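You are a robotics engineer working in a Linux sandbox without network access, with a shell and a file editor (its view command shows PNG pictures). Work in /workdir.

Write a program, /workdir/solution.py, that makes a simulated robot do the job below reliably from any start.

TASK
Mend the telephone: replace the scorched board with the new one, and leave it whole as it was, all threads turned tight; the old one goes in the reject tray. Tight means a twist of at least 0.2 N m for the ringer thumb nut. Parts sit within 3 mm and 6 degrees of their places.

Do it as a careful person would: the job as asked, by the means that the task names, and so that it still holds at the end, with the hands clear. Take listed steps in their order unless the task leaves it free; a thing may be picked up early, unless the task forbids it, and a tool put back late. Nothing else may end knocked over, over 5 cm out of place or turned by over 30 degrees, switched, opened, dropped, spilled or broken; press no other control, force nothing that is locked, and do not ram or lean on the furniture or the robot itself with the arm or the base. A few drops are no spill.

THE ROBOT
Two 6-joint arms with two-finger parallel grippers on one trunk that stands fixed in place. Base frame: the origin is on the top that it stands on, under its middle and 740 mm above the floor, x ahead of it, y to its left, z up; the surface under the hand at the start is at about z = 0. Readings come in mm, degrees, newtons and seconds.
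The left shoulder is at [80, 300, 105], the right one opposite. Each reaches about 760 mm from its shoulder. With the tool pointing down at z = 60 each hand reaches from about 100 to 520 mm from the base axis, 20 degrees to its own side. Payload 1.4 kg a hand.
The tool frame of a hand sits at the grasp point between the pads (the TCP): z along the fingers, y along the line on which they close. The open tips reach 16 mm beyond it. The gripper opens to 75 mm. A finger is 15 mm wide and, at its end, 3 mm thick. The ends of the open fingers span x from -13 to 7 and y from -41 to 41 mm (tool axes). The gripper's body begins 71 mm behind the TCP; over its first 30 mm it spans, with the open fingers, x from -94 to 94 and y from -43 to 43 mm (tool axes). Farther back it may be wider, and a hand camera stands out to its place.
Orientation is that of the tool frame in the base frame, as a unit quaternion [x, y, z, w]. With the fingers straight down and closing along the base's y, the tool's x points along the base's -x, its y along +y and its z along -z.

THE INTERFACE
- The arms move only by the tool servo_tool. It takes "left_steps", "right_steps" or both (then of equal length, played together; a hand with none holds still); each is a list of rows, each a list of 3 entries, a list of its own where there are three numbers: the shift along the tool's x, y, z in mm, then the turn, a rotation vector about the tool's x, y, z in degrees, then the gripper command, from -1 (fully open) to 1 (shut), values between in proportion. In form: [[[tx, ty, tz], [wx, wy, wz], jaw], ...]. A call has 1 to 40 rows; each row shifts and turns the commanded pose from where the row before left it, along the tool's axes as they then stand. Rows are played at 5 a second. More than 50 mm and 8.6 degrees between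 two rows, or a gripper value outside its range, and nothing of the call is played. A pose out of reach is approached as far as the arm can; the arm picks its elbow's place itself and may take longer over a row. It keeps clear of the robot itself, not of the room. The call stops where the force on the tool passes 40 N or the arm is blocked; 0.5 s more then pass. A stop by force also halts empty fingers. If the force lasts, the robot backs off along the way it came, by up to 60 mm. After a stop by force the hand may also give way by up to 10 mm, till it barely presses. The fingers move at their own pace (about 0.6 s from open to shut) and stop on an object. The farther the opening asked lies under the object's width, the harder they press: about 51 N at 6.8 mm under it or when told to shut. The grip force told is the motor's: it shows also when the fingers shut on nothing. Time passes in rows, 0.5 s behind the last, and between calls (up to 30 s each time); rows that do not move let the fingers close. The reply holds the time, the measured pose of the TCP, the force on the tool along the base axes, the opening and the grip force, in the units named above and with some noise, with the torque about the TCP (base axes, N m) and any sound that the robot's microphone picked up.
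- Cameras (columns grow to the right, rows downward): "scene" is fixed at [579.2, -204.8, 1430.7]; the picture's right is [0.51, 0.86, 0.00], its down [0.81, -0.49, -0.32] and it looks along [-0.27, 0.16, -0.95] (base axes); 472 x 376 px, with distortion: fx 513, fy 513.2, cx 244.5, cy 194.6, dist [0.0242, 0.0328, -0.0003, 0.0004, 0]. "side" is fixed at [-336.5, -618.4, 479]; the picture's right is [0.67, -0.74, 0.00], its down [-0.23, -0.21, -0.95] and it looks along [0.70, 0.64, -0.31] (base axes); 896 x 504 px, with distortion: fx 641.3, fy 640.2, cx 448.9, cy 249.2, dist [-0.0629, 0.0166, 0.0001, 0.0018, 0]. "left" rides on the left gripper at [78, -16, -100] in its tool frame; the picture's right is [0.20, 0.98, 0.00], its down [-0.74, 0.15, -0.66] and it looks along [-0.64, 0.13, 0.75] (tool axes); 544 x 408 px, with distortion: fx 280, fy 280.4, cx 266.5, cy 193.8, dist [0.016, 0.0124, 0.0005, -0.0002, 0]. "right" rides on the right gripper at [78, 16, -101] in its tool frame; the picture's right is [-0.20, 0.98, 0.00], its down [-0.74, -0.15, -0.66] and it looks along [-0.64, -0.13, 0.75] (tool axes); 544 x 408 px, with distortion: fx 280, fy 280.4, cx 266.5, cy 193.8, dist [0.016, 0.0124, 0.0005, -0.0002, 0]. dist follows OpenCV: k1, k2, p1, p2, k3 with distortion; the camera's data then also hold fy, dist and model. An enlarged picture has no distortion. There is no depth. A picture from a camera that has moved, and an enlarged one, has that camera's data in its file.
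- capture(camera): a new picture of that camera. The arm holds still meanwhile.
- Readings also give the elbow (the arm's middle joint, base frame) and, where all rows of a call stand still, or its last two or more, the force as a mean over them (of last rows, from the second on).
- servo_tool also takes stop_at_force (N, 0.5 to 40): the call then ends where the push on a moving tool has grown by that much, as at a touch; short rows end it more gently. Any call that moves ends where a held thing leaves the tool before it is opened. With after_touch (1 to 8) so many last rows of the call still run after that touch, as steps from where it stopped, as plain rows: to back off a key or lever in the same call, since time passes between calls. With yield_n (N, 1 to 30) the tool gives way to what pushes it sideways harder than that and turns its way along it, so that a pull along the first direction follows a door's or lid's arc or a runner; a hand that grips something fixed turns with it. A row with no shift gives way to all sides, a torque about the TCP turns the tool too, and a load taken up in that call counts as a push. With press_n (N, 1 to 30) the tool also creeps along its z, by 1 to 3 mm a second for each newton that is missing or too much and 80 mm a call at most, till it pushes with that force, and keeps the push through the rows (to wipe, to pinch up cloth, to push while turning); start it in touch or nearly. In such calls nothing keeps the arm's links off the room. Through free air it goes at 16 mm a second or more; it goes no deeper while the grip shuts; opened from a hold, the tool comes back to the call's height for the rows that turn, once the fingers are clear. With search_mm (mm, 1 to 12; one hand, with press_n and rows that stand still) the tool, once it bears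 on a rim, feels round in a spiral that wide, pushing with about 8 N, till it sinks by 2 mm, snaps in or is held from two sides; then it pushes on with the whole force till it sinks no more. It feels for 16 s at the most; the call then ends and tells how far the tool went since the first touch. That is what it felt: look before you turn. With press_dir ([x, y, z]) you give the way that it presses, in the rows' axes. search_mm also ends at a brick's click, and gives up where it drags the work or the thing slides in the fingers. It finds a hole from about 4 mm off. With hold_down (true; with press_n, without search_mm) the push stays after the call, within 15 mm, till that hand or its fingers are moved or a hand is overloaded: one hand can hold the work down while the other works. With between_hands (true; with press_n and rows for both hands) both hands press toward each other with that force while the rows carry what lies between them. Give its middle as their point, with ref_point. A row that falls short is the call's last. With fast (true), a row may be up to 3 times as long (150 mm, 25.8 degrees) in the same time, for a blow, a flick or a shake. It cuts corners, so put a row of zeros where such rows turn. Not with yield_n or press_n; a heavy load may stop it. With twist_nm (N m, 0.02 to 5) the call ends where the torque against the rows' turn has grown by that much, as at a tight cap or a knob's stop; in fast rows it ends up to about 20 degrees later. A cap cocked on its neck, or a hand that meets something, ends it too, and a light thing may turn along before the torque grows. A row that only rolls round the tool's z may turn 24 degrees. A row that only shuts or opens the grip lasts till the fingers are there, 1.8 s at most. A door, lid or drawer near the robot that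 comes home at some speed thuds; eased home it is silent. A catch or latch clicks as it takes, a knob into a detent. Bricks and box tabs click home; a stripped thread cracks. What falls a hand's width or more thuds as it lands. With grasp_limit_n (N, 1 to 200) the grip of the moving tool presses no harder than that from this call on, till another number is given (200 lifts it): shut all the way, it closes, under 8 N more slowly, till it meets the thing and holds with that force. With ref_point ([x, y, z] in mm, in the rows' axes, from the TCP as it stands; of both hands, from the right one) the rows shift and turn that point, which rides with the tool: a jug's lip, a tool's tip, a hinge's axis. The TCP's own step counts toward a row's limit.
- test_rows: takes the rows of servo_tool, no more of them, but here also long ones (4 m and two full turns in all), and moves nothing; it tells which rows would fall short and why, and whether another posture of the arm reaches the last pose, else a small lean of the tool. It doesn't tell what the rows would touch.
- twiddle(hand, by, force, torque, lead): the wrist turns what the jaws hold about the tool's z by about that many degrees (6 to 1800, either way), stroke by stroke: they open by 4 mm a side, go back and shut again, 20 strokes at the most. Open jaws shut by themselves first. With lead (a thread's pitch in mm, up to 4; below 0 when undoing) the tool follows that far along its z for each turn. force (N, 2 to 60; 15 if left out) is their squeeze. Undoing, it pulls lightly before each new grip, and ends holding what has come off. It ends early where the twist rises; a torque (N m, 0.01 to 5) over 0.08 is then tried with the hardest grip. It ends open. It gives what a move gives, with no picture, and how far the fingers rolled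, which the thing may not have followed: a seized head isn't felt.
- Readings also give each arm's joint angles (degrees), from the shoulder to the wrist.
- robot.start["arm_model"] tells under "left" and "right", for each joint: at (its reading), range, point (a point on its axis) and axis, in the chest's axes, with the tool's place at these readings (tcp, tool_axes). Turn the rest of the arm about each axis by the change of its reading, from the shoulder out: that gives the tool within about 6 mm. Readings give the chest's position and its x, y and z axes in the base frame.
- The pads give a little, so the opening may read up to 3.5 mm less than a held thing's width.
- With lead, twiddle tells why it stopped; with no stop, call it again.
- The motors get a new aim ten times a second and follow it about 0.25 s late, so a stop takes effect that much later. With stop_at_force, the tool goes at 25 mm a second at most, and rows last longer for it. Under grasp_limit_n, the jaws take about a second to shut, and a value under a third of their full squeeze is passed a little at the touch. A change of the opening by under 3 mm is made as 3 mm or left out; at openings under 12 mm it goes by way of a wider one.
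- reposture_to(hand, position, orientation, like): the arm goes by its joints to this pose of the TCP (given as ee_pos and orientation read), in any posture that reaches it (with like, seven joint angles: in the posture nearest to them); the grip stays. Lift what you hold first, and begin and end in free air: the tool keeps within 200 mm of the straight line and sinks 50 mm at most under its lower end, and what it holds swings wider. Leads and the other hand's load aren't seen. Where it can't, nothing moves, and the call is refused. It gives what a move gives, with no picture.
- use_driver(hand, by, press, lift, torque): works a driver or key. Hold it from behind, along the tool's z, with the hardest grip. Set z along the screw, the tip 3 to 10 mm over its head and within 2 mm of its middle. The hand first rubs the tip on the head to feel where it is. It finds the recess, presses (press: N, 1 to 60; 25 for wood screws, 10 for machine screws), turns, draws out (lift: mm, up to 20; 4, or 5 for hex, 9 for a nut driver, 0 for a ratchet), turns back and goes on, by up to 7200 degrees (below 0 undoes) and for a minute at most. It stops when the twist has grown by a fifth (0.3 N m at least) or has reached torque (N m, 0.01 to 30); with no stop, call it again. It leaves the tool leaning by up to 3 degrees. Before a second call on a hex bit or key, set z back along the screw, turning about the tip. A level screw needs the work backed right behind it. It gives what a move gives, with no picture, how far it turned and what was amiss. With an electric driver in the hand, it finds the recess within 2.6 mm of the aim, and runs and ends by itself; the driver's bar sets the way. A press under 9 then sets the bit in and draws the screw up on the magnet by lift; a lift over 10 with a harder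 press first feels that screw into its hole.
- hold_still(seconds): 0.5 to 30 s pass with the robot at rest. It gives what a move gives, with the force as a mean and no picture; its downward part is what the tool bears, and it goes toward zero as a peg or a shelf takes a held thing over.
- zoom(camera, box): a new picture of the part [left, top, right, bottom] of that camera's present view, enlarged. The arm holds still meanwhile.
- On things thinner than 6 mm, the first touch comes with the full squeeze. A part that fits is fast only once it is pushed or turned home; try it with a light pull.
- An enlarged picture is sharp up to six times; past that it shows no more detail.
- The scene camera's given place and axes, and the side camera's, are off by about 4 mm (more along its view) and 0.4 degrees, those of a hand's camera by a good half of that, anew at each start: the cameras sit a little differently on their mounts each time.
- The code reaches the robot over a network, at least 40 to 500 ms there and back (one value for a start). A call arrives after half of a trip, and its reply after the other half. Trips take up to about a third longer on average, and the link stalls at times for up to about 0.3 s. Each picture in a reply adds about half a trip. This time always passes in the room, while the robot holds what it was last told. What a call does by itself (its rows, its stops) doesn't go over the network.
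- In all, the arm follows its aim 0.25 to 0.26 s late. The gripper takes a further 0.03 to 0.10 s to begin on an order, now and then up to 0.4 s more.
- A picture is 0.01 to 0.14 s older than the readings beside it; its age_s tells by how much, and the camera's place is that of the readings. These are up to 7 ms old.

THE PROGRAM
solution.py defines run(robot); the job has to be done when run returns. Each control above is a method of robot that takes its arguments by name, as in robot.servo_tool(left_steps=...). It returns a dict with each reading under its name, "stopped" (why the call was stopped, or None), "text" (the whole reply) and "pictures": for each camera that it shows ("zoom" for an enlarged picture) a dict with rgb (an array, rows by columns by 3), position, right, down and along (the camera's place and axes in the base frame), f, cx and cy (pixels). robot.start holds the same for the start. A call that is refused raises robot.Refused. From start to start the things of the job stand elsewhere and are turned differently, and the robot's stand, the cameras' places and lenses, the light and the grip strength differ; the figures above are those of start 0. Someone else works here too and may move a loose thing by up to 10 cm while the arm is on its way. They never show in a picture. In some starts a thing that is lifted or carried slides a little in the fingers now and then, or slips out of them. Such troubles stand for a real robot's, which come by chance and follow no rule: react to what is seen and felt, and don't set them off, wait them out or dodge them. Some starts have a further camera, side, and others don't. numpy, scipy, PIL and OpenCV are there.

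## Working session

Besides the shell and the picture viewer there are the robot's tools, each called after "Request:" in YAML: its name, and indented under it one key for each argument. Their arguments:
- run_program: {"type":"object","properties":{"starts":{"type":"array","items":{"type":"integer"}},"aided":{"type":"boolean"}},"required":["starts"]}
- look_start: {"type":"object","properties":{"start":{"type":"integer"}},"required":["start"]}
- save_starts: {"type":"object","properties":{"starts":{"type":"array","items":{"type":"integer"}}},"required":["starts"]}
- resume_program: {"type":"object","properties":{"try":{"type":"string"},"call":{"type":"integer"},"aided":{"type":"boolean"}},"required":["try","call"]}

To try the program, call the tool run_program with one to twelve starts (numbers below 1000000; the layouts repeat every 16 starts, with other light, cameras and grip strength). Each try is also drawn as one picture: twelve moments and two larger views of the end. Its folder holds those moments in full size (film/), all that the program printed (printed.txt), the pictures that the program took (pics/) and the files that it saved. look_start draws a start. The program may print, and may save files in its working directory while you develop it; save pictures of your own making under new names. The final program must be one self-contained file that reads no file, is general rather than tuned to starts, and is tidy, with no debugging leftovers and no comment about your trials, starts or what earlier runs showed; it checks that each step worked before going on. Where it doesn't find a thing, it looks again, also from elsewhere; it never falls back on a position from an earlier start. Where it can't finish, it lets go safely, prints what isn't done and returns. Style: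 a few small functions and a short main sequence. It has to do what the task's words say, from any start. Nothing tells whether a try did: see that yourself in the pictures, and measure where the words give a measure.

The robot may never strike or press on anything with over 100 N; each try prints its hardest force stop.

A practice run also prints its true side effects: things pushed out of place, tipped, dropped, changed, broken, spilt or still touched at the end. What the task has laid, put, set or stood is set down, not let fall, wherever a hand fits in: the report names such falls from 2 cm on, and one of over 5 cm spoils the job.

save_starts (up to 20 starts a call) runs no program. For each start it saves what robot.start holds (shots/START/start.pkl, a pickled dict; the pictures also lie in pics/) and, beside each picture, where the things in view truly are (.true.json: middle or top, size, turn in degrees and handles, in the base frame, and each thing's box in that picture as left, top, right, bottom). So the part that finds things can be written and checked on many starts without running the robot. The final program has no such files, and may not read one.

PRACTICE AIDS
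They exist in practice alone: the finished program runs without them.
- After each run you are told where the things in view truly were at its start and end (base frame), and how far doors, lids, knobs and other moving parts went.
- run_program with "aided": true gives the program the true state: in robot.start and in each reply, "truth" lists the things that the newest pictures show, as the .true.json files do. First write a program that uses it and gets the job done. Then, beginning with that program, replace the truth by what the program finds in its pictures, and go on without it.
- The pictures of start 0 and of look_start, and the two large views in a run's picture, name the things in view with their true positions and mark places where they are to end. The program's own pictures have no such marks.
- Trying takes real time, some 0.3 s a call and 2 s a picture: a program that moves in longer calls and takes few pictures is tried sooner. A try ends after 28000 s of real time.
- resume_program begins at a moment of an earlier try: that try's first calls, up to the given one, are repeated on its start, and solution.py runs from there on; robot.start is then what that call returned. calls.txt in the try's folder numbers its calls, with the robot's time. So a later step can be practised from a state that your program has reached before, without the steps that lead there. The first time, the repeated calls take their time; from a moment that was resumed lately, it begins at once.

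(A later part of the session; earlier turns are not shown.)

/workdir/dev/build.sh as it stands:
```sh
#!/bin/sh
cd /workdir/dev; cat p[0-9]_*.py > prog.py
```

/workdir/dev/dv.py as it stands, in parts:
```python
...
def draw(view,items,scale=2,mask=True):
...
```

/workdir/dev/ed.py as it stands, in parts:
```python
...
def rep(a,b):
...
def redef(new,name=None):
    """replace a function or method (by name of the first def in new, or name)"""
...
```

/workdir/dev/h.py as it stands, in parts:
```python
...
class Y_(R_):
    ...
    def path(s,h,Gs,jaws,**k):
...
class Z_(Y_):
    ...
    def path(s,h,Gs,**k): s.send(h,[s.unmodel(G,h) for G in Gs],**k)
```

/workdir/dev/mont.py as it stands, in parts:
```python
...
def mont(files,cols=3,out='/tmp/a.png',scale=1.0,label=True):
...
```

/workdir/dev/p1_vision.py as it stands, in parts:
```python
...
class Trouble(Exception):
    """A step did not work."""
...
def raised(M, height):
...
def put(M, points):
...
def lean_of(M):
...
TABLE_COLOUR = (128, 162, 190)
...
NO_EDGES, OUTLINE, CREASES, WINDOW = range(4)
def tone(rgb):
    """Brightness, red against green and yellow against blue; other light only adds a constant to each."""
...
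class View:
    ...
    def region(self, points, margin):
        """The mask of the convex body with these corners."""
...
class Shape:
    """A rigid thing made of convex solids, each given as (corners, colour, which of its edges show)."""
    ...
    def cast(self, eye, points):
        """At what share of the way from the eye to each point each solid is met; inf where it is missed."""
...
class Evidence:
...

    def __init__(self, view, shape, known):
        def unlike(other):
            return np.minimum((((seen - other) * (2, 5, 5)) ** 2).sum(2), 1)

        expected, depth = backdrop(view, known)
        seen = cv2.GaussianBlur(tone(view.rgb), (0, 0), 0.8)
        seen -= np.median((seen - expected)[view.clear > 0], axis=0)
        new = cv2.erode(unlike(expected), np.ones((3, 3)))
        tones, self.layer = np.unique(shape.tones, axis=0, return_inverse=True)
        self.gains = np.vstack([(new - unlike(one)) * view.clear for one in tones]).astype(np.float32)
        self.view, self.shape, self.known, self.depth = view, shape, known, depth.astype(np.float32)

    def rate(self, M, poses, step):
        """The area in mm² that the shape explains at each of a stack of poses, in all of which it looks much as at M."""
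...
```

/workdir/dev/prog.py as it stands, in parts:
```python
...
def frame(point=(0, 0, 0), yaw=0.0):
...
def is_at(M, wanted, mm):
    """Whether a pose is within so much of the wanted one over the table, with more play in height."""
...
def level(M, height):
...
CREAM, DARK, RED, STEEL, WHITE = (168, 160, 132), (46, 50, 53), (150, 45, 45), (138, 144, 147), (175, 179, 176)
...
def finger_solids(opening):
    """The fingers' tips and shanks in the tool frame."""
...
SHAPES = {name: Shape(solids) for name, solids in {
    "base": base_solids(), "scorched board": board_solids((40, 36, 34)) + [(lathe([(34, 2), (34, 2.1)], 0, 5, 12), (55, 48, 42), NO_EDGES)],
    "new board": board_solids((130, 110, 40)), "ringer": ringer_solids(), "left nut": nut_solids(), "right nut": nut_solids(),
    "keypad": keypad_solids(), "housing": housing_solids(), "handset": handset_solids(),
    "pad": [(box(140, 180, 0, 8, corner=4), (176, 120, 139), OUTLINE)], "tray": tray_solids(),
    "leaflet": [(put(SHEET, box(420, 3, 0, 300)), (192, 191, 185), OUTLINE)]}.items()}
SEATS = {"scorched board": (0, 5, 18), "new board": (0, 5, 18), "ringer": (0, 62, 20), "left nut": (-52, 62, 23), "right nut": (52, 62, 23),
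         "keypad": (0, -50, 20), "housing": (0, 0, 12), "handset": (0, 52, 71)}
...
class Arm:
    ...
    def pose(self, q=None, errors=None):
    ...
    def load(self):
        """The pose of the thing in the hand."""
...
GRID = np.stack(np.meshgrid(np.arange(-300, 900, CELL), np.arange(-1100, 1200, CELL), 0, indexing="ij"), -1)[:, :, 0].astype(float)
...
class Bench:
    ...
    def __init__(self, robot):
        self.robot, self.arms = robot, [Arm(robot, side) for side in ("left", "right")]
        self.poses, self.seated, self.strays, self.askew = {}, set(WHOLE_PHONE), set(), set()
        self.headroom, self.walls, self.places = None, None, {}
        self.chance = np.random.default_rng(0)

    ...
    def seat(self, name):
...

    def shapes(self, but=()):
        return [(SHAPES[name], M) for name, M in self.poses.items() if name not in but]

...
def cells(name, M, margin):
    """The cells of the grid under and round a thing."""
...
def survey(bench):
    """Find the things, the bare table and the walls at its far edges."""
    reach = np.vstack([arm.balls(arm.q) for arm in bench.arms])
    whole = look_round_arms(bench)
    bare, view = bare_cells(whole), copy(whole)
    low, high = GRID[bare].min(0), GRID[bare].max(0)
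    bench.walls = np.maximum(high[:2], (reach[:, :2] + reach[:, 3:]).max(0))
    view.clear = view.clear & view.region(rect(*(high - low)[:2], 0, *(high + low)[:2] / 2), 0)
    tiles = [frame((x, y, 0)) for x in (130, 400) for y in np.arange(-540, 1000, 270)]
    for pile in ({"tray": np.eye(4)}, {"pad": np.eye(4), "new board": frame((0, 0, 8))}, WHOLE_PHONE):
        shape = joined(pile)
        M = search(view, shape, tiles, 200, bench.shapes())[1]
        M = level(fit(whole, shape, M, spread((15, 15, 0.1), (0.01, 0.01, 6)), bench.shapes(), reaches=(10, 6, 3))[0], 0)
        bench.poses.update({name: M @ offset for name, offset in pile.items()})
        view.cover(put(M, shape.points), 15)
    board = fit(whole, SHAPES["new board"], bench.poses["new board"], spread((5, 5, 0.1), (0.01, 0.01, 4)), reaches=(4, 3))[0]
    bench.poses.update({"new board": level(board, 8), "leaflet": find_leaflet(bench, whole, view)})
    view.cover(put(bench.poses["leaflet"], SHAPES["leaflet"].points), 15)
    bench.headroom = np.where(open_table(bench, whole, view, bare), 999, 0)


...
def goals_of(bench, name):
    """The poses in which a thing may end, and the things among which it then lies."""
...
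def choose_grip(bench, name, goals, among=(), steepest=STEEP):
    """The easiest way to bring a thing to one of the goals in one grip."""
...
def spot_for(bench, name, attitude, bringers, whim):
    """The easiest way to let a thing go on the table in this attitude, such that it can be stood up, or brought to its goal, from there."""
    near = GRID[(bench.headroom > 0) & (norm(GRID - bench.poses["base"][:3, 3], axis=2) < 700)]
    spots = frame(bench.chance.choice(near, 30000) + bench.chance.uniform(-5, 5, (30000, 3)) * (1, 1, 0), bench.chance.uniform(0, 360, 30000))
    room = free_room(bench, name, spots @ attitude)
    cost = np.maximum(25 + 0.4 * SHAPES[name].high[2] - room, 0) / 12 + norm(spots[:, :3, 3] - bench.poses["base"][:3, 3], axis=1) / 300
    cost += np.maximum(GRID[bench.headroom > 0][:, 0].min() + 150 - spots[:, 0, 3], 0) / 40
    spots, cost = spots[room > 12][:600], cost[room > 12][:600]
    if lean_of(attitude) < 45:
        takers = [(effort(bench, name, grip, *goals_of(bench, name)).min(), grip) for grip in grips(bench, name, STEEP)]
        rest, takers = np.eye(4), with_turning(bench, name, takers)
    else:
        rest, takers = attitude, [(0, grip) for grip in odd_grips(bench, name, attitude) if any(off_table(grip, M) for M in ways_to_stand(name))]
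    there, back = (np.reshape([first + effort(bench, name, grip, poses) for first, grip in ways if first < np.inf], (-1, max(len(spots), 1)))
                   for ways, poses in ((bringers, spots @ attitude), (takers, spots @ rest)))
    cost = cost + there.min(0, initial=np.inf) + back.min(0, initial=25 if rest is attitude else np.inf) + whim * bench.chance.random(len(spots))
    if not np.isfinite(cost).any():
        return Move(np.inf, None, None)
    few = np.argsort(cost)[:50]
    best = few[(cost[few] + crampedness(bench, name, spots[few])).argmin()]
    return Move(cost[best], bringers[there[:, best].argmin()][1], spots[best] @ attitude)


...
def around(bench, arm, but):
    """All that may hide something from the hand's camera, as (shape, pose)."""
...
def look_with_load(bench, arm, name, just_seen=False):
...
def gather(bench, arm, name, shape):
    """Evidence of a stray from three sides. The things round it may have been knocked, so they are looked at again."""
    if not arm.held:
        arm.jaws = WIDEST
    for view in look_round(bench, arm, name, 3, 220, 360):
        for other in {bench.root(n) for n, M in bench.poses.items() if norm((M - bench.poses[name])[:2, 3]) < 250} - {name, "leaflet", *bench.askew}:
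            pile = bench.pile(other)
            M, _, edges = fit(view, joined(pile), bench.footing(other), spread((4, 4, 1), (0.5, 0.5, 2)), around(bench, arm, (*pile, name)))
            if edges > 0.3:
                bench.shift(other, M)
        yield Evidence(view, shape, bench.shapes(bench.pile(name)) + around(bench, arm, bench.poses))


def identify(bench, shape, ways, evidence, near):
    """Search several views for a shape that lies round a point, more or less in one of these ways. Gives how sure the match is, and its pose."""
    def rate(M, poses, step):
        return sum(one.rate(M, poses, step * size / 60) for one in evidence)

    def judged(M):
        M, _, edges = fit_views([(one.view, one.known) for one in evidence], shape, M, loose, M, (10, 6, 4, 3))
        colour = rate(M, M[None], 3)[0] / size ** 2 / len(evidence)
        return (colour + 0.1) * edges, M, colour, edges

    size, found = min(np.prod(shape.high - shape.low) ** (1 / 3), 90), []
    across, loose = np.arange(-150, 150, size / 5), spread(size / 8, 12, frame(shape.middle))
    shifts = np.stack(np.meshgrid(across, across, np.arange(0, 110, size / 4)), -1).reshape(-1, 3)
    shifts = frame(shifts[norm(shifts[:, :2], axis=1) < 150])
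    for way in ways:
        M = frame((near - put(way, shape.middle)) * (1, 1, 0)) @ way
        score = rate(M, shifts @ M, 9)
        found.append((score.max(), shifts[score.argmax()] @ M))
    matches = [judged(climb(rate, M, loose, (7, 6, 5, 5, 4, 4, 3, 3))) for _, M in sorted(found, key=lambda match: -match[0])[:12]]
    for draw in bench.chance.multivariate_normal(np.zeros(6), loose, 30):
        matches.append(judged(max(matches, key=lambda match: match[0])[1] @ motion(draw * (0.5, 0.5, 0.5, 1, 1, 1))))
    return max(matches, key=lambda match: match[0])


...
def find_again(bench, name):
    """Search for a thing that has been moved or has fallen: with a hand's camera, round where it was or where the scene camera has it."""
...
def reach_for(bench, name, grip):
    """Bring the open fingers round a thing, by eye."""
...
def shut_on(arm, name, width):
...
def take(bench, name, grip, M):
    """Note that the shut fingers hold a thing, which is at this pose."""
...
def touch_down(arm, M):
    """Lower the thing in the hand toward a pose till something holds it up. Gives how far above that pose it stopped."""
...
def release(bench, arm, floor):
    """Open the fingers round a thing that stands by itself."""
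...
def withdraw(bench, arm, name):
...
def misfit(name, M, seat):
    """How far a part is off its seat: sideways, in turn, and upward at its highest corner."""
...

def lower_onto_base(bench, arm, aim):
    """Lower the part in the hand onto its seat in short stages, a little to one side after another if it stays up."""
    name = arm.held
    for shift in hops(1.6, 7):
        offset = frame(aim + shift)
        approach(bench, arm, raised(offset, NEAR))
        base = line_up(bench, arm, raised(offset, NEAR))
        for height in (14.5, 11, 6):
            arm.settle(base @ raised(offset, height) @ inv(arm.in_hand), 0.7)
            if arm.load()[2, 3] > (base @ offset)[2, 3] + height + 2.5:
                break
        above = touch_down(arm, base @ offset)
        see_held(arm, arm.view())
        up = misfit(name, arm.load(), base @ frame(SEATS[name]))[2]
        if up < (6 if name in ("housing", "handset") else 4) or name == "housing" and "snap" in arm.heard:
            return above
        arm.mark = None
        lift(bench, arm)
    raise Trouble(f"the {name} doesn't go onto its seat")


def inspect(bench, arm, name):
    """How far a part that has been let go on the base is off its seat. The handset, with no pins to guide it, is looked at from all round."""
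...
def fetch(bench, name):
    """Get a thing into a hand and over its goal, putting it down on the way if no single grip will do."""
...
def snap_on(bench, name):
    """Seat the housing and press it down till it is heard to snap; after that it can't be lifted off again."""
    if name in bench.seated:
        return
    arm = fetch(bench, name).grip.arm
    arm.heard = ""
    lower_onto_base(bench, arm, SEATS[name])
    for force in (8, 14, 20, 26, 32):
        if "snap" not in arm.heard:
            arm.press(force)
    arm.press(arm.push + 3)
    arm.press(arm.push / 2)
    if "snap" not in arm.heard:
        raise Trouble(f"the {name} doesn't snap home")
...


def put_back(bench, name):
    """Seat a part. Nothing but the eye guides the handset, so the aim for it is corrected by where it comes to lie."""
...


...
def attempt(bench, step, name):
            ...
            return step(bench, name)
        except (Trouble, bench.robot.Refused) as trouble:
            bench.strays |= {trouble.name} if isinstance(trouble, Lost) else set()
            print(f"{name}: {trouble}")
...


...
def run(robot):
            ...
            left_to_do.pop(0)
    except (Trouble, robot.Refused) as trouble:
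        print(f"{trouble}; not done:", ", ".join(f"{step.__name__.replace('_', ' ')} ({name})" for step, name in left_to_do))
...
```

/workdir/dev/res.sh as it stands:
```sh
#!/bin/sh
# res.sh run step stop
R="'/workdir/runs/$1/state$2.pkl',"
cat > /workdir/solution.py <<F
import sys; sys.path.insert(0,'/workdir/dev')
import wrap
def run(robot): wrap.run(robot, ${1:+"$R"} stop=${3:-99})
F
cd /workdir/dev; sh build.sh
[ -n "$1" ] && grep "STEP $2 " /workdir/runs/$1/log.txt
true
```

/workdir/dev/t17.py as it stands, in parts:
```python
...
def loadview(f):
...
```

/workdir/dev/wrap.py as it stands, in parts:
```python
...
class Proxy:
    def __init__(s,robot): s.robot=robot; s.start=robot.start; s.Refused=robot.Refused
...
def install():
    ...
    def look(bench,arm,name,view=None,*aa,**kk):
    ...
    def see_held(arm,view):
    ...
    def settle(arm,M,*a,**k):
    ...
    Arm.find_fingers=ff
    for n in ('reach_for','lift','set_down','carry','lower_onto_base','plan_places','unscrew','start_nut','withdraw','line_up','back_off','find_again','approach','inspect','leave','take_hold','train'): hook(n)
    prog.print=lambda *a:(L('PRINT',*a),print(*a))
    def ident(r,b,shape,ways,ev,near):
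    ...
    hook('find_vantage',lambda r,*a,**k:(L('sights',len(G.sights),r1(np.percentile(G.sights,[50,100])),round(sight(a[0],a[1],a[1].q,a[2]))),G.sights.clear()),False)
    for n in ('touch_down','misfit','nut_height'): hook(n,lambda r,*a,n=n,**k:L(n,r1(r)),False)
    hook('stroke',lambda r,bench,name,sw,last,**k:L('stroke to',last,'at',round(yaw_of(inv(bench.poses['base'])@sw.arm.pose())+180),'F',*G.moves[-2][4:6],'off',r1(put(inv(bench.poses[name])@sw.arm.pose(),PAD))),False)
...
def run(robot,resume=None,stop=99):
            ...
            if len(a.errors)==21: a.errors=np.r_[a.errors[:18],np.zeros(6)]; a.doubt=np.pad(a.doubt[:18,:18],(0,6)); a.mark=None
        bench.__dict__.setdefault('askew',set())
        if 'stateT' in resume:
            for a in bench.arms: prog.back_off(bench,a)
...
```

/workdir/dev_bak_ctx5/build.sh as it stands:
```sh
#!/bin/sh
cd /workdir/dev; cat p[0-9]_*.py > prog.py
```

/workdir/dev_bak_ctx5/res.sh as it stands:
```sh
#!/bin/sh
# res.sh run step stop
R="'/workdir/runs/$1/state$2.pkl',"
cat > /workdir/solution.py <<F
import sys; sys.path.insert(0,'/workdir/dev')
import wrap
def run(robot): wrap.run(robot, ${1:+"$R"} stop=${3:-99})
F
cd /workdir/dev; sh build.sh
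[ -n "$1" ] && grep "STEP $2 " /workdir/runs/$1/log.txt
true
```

View /tmp/a.png

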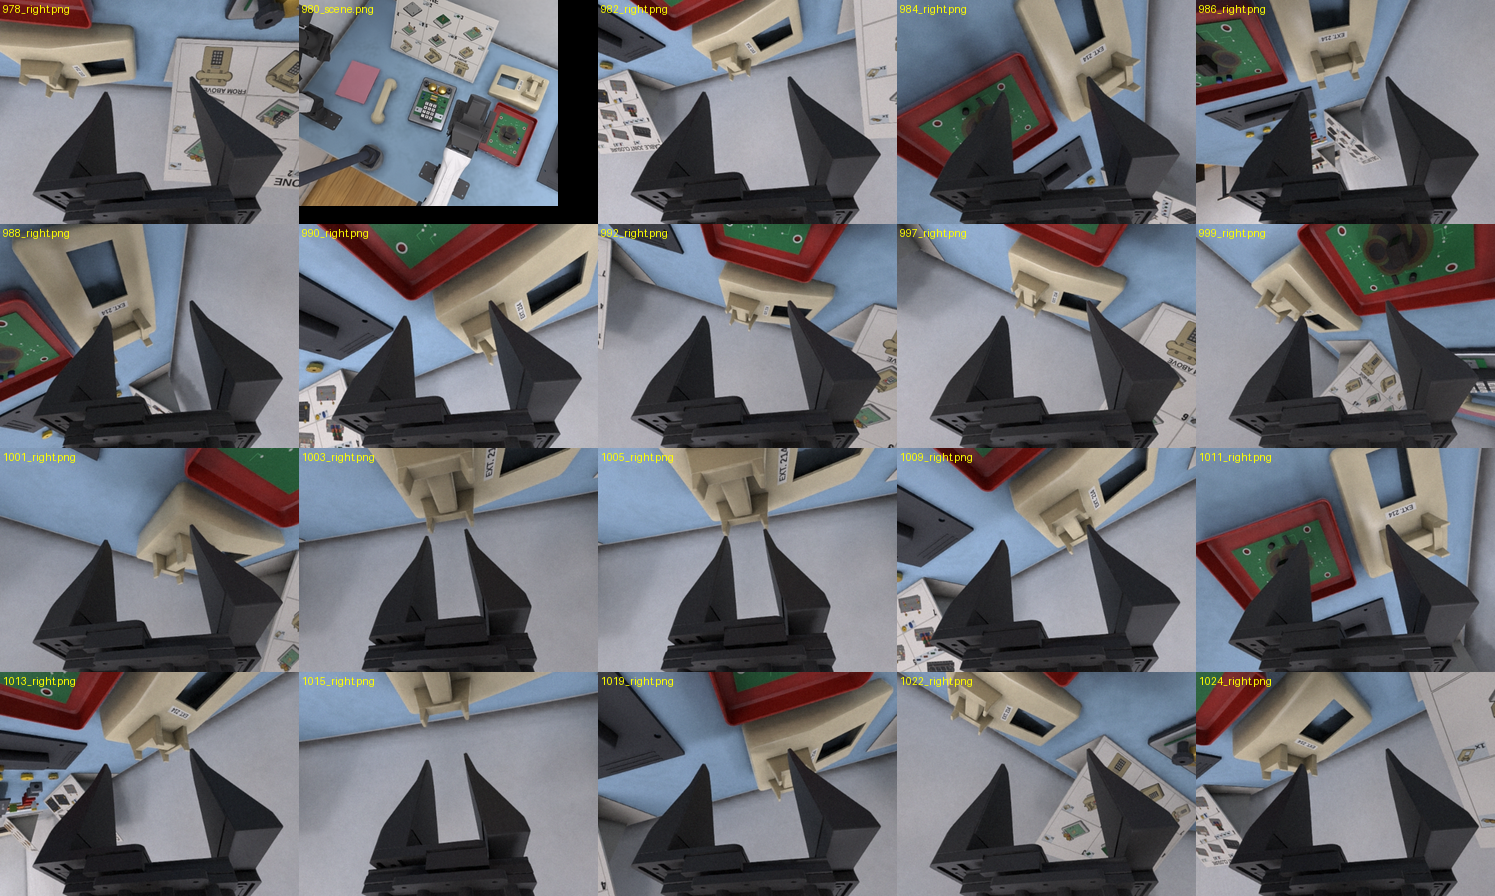

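```bash
cd /workdir/dev; cat > /tmp/t.py <<'E'
import sys; sys.path.insert(0,'/workdir/dev')
from dv import *
from PIL import Image
for n in (982,986,992,997,1001):
    im=np.array(Image.open(f'/workdir/runs/044_start58/pics/{n}_right.png').convert('RGB')); t=tone(im[:300]); t=t[t[...,0]>2.75]
    print(n,np.round(np.median(t,0)-tone(TABLE_COLOUR),2))
im=np.array(Image.open(f'/workdir/runs/044_start58/pics/1001_right.png').convert('RGB')); print('table',np.round(tone(im[60:100,50:150]).mean((0,1))-tone(TABLE_COLOUR),2),'wall',im[220:280,20:100].mean((0,1)),'cream',np.round(tone(im[100:130,330:370]).mean((0,1))-tone(CREAM),2))
E
python /tmp/t.py
```

```text
982 [0.04 0.21 0.21]
986 [-0.02  0.2   0.2 ]
992 [-0.02  0.2   0.19]
997 [0.   0.2  0.19]
1001 [-0.05  0.17  0.16]
table [-0.01  0.06  0.01] wall [148.95 151.88 162.79] cream [-0.17  0.05  0.01]
```

```bash
cd /workdir/dev; cat > e1.py <<'E'
from ed import *
redef('''
def backdrop(view, things, over_table):
    """A picture's tones less its colour cast, and the tone and depth that each pixel would have with only these things on the table."""
    eye, uv = view.pose[:3, 3], np.dstack(np.mgrid[:view.rgb.shape[0], :view.rgb.shape[1]][::-1])
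    rays = put(view.pose, np.dstack([(uv - view.centre) / view.f, np.ones(uv.shape[:2])]))
    depth = nearest = -eye[2] / np.minimum(rays[..., 2] - eye[2], -0.01)
    seen, tones = cv2.GaussianBlur(tone(view.rgb), (0, 0), 0.8), np.tile(tone(TABLE_COLOUR), depth.shape + (1,))
    for shape, M in things:
        for solid in shape.solids:
            inside, met = view.region(put(M, solid[0]), 0) > 0, np.full(depth.shape, np.inf)
            met[inside] = Shape([solid[:2] + (OUTLINE,)]).cast(put(inv(M), eye), put(inv(M), rays[inside]))[:, 0]
            tones[met < nearest] = tone(solid[1])
            depth, nearest = depth if solid[2] == WINDOW else np.minimum(depth, met), np.minimum(nearest, met)
    beyond = ~over_table(eye + (rays - eye) * depth[..., None])
    seen -= np.median((seen - tones)[view.clear > beyond], axis=0)
    if beyond.any():
        tones[beyond] = np.median(seen[beyond], axis=0)
    return seen, tones, depth
''')
rep('''    def __init__(self, view, shape, known):
''','''    def __init__(self, view, shape, known, over_table):
''')
rep('''        expected, depth = backdrop(view, known)
        seen = cv2.GaussianBlur(tone(view.rgb), (0, 0), 0.8)
        seen -= np.median((seen - expected)[view.clear > 0], axis=0)
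''','''        seen, expected, depth = backdrop(view, known, over_table)
''')
rep("around(bench, arm, bench.poses))","around(bench, arm, bench.poses), bench.over_table)")
rep('''        self.headroom, self.walls, self.places = None, None, {}''','''        self.headroom, self.front, self.walls, self.places = None, None, None, {}''')
rep('''    def shapes(self, but=()):''','''    def over_table(self, points):
        return (points[..., 0] > self.front) & (points[..., :2] < self.walls).all(-1)

    def shapes(self, but=()):''')
rep('''    bench.walls = np.maximum(''','''    bench.front, bench.walls = low[0], np.maximum(''')
rep("np.maximum(GRID[bench.headroom > 0][:, 0].min() + 150 - spots","np.maximum(bench.front + 150 - spots")
rep('''        score = rate(M, shifts @ M, 9)
''','''        score = np.concatenate([rate(M, some @ M, 9) for some in np.array_split(shifts, len(shifts) // 10000 + 1)])
''')
redef('''
def clutter(bench, arm, view, goal):
    """The area in mm² of the place for the thing in the hand that should be bare table and isn't."""
    shape = SHAPES[arm.held]
    seen, expected, depth = backdrop(view, bench.shapes() + around(bench, arm, bench.poses), bench.over_table)
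    open_table = cv2.erode(view.clear & (expected == tone(TABLE_COLOUR)).all(2), np.ones((21, 21)))
    odd = open_table & view.region(put(goal, shape.points) * (1, 1, 0), 3) & (norm((seen - expected) * (0.25, 1, 1), axis=2) > 0.2)
    return ((depth[odd > 0] / view.f) ** 2).sum()


def set_down(bench, arm, goal):
    """Stand the thing in the hand on the table or in the tray. If something is in its way, the loose things near by are looked for."""
    name, view = arm.held, arm.view()
    see_held(arm, view)
    blocked = clutter(bench, arm, view, goal) > 120
    if not blocked:
        arm.settle(raised(goal, 14) @ inv(arm.in_hand), 2.5)
    if blocked or touch_down(arm, goal) > 13:
        bench.headroom[cells(name, goal, 0)] = 0
        bench.strays |= {n for n, M in bench.poses.items() if n in SEATS and n not in bench.seated and (cells(n, M, 100) & cells(name, goal, 5)).any()}
        raise Trouble(f"something is in the way of the {name}")
    release(bench, arm, goal[2, 3] if lean_of(goal) < 1 else 0)
    withdraw(bench, arm, name)
    if lean_of(goal) < 1:
        look(bench, arm, name)
    else:
        find_again(bench, name)
''','set_down')
s=open('wrap.py').read()
s=s.replace("        bench.__dict__.setdefault('askew',set())\n","        bench.__dict__.setdefault('askew',set()); bench.__dict__.setdefault('front',GRID[bench.headroom>0][:,0].min())\n")
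s=s.replace("for n in ('touch_down','misfit','nut_height'):","for n in ('touch_down','misfit','nut_height','clutter'):")
open('wrap.py','w').write(s)
E
python e1.py; sh build.sh; cat t17.py | head -20
cat > t60.py <<'E'
from t17 import *
import re,types
out=[];ims=[]
for d in sorted(glob.glob('../runs/041_start*')+glob.glob('../runs/037_start*')):
    L=open(d+'/log.txt').read().split('\n')
    for i,l in enumerate(L):
        if not l.endswith('set_down'): continue
        m=L[i+1]
        if ' held ' not in m: continue
        n=int(m.split()[0]); f=glob.glob(f'{d}/dbg/v{n:04d}_held*.pkl')[0]; v,rec=loadview(f)
        nxt=[x for x in L[i+2:] if ' look ' in x][0]; f2=[g for g in glob.glob(f'{d}/dbg/v{int(nxt.split()[0]):04d}_*.pkl') if 'held' not in g and 'ident' not in g][0]; _,r2=loadview(f2)
        name=rec['held']
        if name not in r2['poses']: continue
        b=pickle.load(open(d+'/state1.pkl','rb'))[0]; b.front=GRID[b.headroom>0][:,0].min(); b.poses={k:M for k,M in r2['poses'].items() if k!=name}
        arm=types.SimpleNamespace(held=name,load=lambda:rec['hand']@rec['in_hand'],fingers=lambda:(Shape(finger_solids(rec['opening'])),rec['hand']))
        t=time.time(); c=prog.clutter(b,arm,v,r2['poses'][name]); out.append(c)
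        if c>30: print(d[-11:],n,name,round(c),round(time.time()-t,1),flush=True); ims.append(draw(v,[(SHAPES[name],r2['poses'][name])],1,False))
print(len(out),np.percentile(out,[50,90,99,100]))
if ims: mont(ims[:12],4,scale=0.6)
E
sed -i 's/^import re,types/import re,types,time/' t60.py; time python t60.py
```

```text
from dv import *
def loadview(f):
    png,clear,pose,f_,c,rec=pickle.load(open(f,'rb')); rgb=cv2.imdecode(png,1)
    v=View(dict(f=f_,cx=c[0],cy=c[1],rgb=rgb),pose); v.clear=np.unpackbits(clear)[:rgb.shape[0]*rgb.shape[1]].reshape(rgb.shape[:2]); return v,rec
if __name__=='__main__':
  b,k,n=pickle.load(open('../runs/026_start0/state8.pkl','rb')); v,rec=loadview('../runs/026_start0/dbg/v0427_lost_base.pkl'); a=b.arms[0]
  def count(name,M,hand,root='base'):
    H=M@hand; v.pose=H@a.mount; pile=b.pile(root)
    return len(outline(v,joined(pile),b.poses[root],[(SHAPES[name],M),(Shape(finger_solids(28)),H)])[0])
  del b.poses['new board']
  for name in ('new board','ringer','left nut','keypad','housing','handset'):
    for pt,hd,w,_ in GRIPS[name][:4]:
      hand=hand_at(pt,hd,6); S=b.seat(name)
      print(name,hd,[count(name,raised(S,h),hand) for h in (0,16,58)],[[count(name,frame((r*np.cos(t),r*np.sin(t),58))@S,hand) for t in np.arange(8)*np.pi/4] for r in (70,140,200)])
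    b.poses[name]=b.seat(name); b.seated.add(name)
159 [0. 0. 0. 0.]
real	0m31.441s
user	0m53.429s
sys	0m1.764s
```

```bash
cd /workdir/dev; sed -e 's/        t=time.time(); c=prog.clutter.*/        H,W=v.rgb.shape[:2]; mask=v.region(put(r2["poses"][name],SHAPES[name].points)*(1,1,0),10)>0; v.rgb=v.rgb.copy(); v.rgb[mask]=(51,107,70); c=prog.clutter(b,arm,v,r2["poses"][name]); by.setdefault(name,[]).append(round(c)); out.append(c)/' -e '/if c>30/d' -e 's/^out=\[\];/by={};out=[];/' t60.py > t61.py; echo 'for k,x in by.items(): print(k,sorted(x))' >> t61.py; python t61.py
```

```text
159 [ 690.06 2598.11 3571.02 3630.16]
handset [0, 0, 0, 0, 0, 0, 2, 13, 90, 110, 222, 241, 246, 320, 332, 333, 456, 578, 635, 641, 766, 791, 862]
housing [0, 0, 0, 0, 0, 0, 0, 0, 0, 0, 0, 0, 0, 0, 0, 0, 0, 0, 0, 0, 0, 0, 0]
keypad [971, 1000, 1565, 1681, 1758, 1977, 2505, 2574, 2694, 2709, 2829, 2864, 2910, 2962, 3066, 3206, 3304, 3337, 3371, 3382, 3551, 3630]
left nut [685, 686, 691, 691, 692, 694, 696, 699, 701, 702, 706, 709, 710, 713, 714, 714, 720, 721, 724, 727, 727, 740]
right nut [618, 635, 690, 690, 698, 698, 703, 703, 704, 704, 706, 706, 712, 713, 713, 713, 713, 715, 726, 727, 727, 729]
ringer [0, 0, 0, 0, 0, 0, 340, 431, 725, 810, 1128, 1135, 1185, 1297, 1304, 1391, 1497, 1561, 1743, 1757, 2048]
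scorched board [0, 0, 0, 0, 0, 0, 0, 0, 0, 0, 0, 0, 0, 0, 0, 0, 0, 0, 0, 0, 0, 241]
new board [0, 0, 3435, 3598]
```

```bash
cd /workdir/dev; for m in 12 20; do sed -i "s/(1, 1, 0), [0-9]*) & (norm((seen/(1, 1, 0), $m) \& (norm((seen/" p6_skills.py; sh build.sh; echo margin $m; python t60.py; sed -i 's/(1,1,0),10)>0/(1,1,0),40)>0/' t61.py; python t61.py | grep "^ha\|^ho\|^ri\|^ne"; done
```

```text
margin 12
159 [0. 0. 0. 0.]
handset [190, 392, 530, 549, 557, 642, 749, 852, 1014, 1047, 1142, 1224, 1274, 1290, 1299, 1335, 1449, 1502, 1621, 1652, 1657, 1814, 1904]
housing [0, 0, 0, 0, 0, 0, 0, 0, 0, 0, 0, 0, 0, 0, 0, 0, 0, 0, 0, 0, 0, 0, 0]
right nut [1369, 1406, 1802, 1802, 1804, 1805, 1808, 1814, 1829, 1832, 1833, 1834, 1838, 1840, 1843, 1846, 1849, 1853, 1858, 1861, 1864, 1867]
ringer [0, 0, 46, 134, 170, 374, 939, 1007, 1387, 1491, 1896, 1956, 2012, 2033, 2034, 2149, 2154, 2245, 2278, 2362, 2963]
new board [0, 0, 3885, 4088]
margin 20
159 [ 0.    0.    0.   18.31]
handset [1029, 1151, 1411, 1416, 1426, 1515, 1688, 1859, 1971, 2045, 2086, 2182, 2235, 2276, 2342, 2438, 2484, 2506, 2560, 2572, 2621, 2877, 2929]
housing [0, 0, 0, 0, 0, 0, 0, 0, 0, 0, 0, 0, 0, 0, 0, 0, 0, 0, 0, 0, 0, 0, 0]
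right nut [2485, 2550, 3008, 3118, 3137, 3141, 3144, 3161, 3194, 3200, 3201, 3201, 3203, 3223, 3226, 3234, 3241, 3245, 3261, 3279, 3282, 3292]
ringer [325, 660, 769, 827, 977, 1114, 1913, 1992, 2286, 2359, 2611, 2788, 3000, 3099, 3148, 3164, 3174, 3210, 3212, 3216, 4073]
new board [0, 0, 4276, 4526]
```

```bash
cd /workdir/dev; sed -i "s/(1, 1, 0), [0-9]*) & (norm((seen/(1, 1, 0), 16) \& (norm((seen/" p6_skills.py; cat > e1.py <<'E'
from ed import *
rep('''"""The area in mm² of the place for the thing in the hand that should be bare table and isn't."""''','''"""The area in mm², at and round the place for the thing in the hand, that should be bare table and isn't."""''')
rep("def lower_onto_base(bench, arm, aim):","def lower_onto_base(bench, arm):")
rep("offset = frame(aim + shift)","offset = frame(SEATS[name] + shift)")
rep("    lower_onto_base(bench, arm, SEATS[name])\n","    lower_onto_base(bench, arm)\n")
redef('''
def hold_in_place(bench, name):
    """Grip a part that lies a little off its seat, and raise it just enough to be shifted. Gives the arm."""
    grip, offset = choose_grip(bench, name, *goals_of(bench, name)).grip, inv(bench.poses["base"]) @ bench.poses[name]
    reach_for(bench, name, grip)
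    shut_on(grip.arm, name, grip.width)
    take(bench, name, grip, bench.poses[name])
    M = look(bench, grip.arm, "base", just_seen=True) @ offset
    grip.arm.in_hand = inv(grip.arm.pose()) @ M
    grip.arm.settle(raised(grip.arm.pose(), 4), 0.8)
    return grip.arm


def put_back(bench, name):
    """Seat a part and check it. No pins guide the handset, so it is centred by eye, and again in a new grip if need be."""
    for play in (1.1, 1.4, 1.7, 2.2) if name == "handset" else (3, 3, 3, 3):
        if name == "handset" and name in bench.seated and max(misfit(name, bench.poses[name], bench.seat(name))) < 6:
            arm, above = hold_in_place(bench, name), 0
        else:
            arm = fetch(bench, name).grip.arm
            above = lower_onto_base(bench, arm)
        if name == "handset":
            line_up(bench, arm, raised(frame(SEATS[name]), above + 1.5), 0.5)
        release(bench, arm, SEATS[name][2])
        bench.seated.add(name)
        withdraw(bench, arm, name)
        sideways, turn, up = inspect(bench, arm, name)
        if sideways < play and turn < 4 and up < 3:
            bench.poses[name] = level(bench.poses[name], SEATS[name][2])
            return
    raise Trouble(f"the {name} is off its seat")
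''','put_back')
redef('''
def line_up(bench, arm, offset, mm=0.9):
    """Bring the part in the hand from near by to this pose in the base's frame, by eye. Gives the base's pose."""
    for _ in range(4):
        base = look_with_load(bench, arm, "base", just_seen=True)
        if is_at(arm.load(), base @ offset, mm):
            break
        arm.settle(base @ offset @ inv(arm.in_hand), mm * 2 / 3)
    return base
''')
rep('''        except (Trouble, bench.robot.Refused) as trouble:
            bench.strays |=''','''        except Exception as trouble:
            bench.strays |=''')
rep('''        except (Trouble, bench.robot.Refused) as trouble:
            print(f"the {arm.side}''','''        except Exception as trouble:
            print(f"the {arm.side}''')
rep('''    except (Trouble, robot.Refused) as trouble:''','''    except Exception as trouble:''')
s=open('wrap.py').read()
s=s.replace("prog.print=lambda *a:(L('PRINT',*a),print(*a))","""def pr(*a):
        L('PRINT',*a); print(*a); e=sys.exception()
        if e and not isinstance(e,Trouble): L('EXC',"".join(l for l in traceback.format_exc().splitlines(True) if "prog.py" in l or not l.startswith(" "))[-700:])
    prog.print=pr""").replace("'take_hold','train')","'take_hold','train','hold_in_place')")
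open('wrap.py','w').write(s)
E
python e1.py; cd ..; sh dev/res.sh 041_start47 T814; grep -n "def attempt" -A16 dev/prog.py
```

```text
1907:def attempt(bench, step, name):
1908-    """Do a step; after trouble get clear, find what has gone astray, and do it again."""
1909-    for tries in range(6):
1910-        try:
1911-            for arm in bench.arms if tries else ():
1912-                back_off(bench, arm)
1913-            for stray in sorted(bench.strays):
1914-                find_again(bench, stray)
1915-                bench.strays.remove(stray)
1916-            return step(bench, name)
1917-        except Exception as trouble:
1918-            bench.strays |= {trouble.name} if isinstance(trouble, Lost) else set()
1919-            print(f"{name}: {trouble}")
1920-    raise Trouble(f"gave up on the {name}")
1921-
1922-
1923-def let_go(bench, name):
```

```bash
cd /workdir; sh dev/res.sh; cat solution.py
```

```text
import sys; sys.path.insert(0,'/workdir/dev')
import wrap
def run(robot): wrap.run(robot,  stop=99)
```

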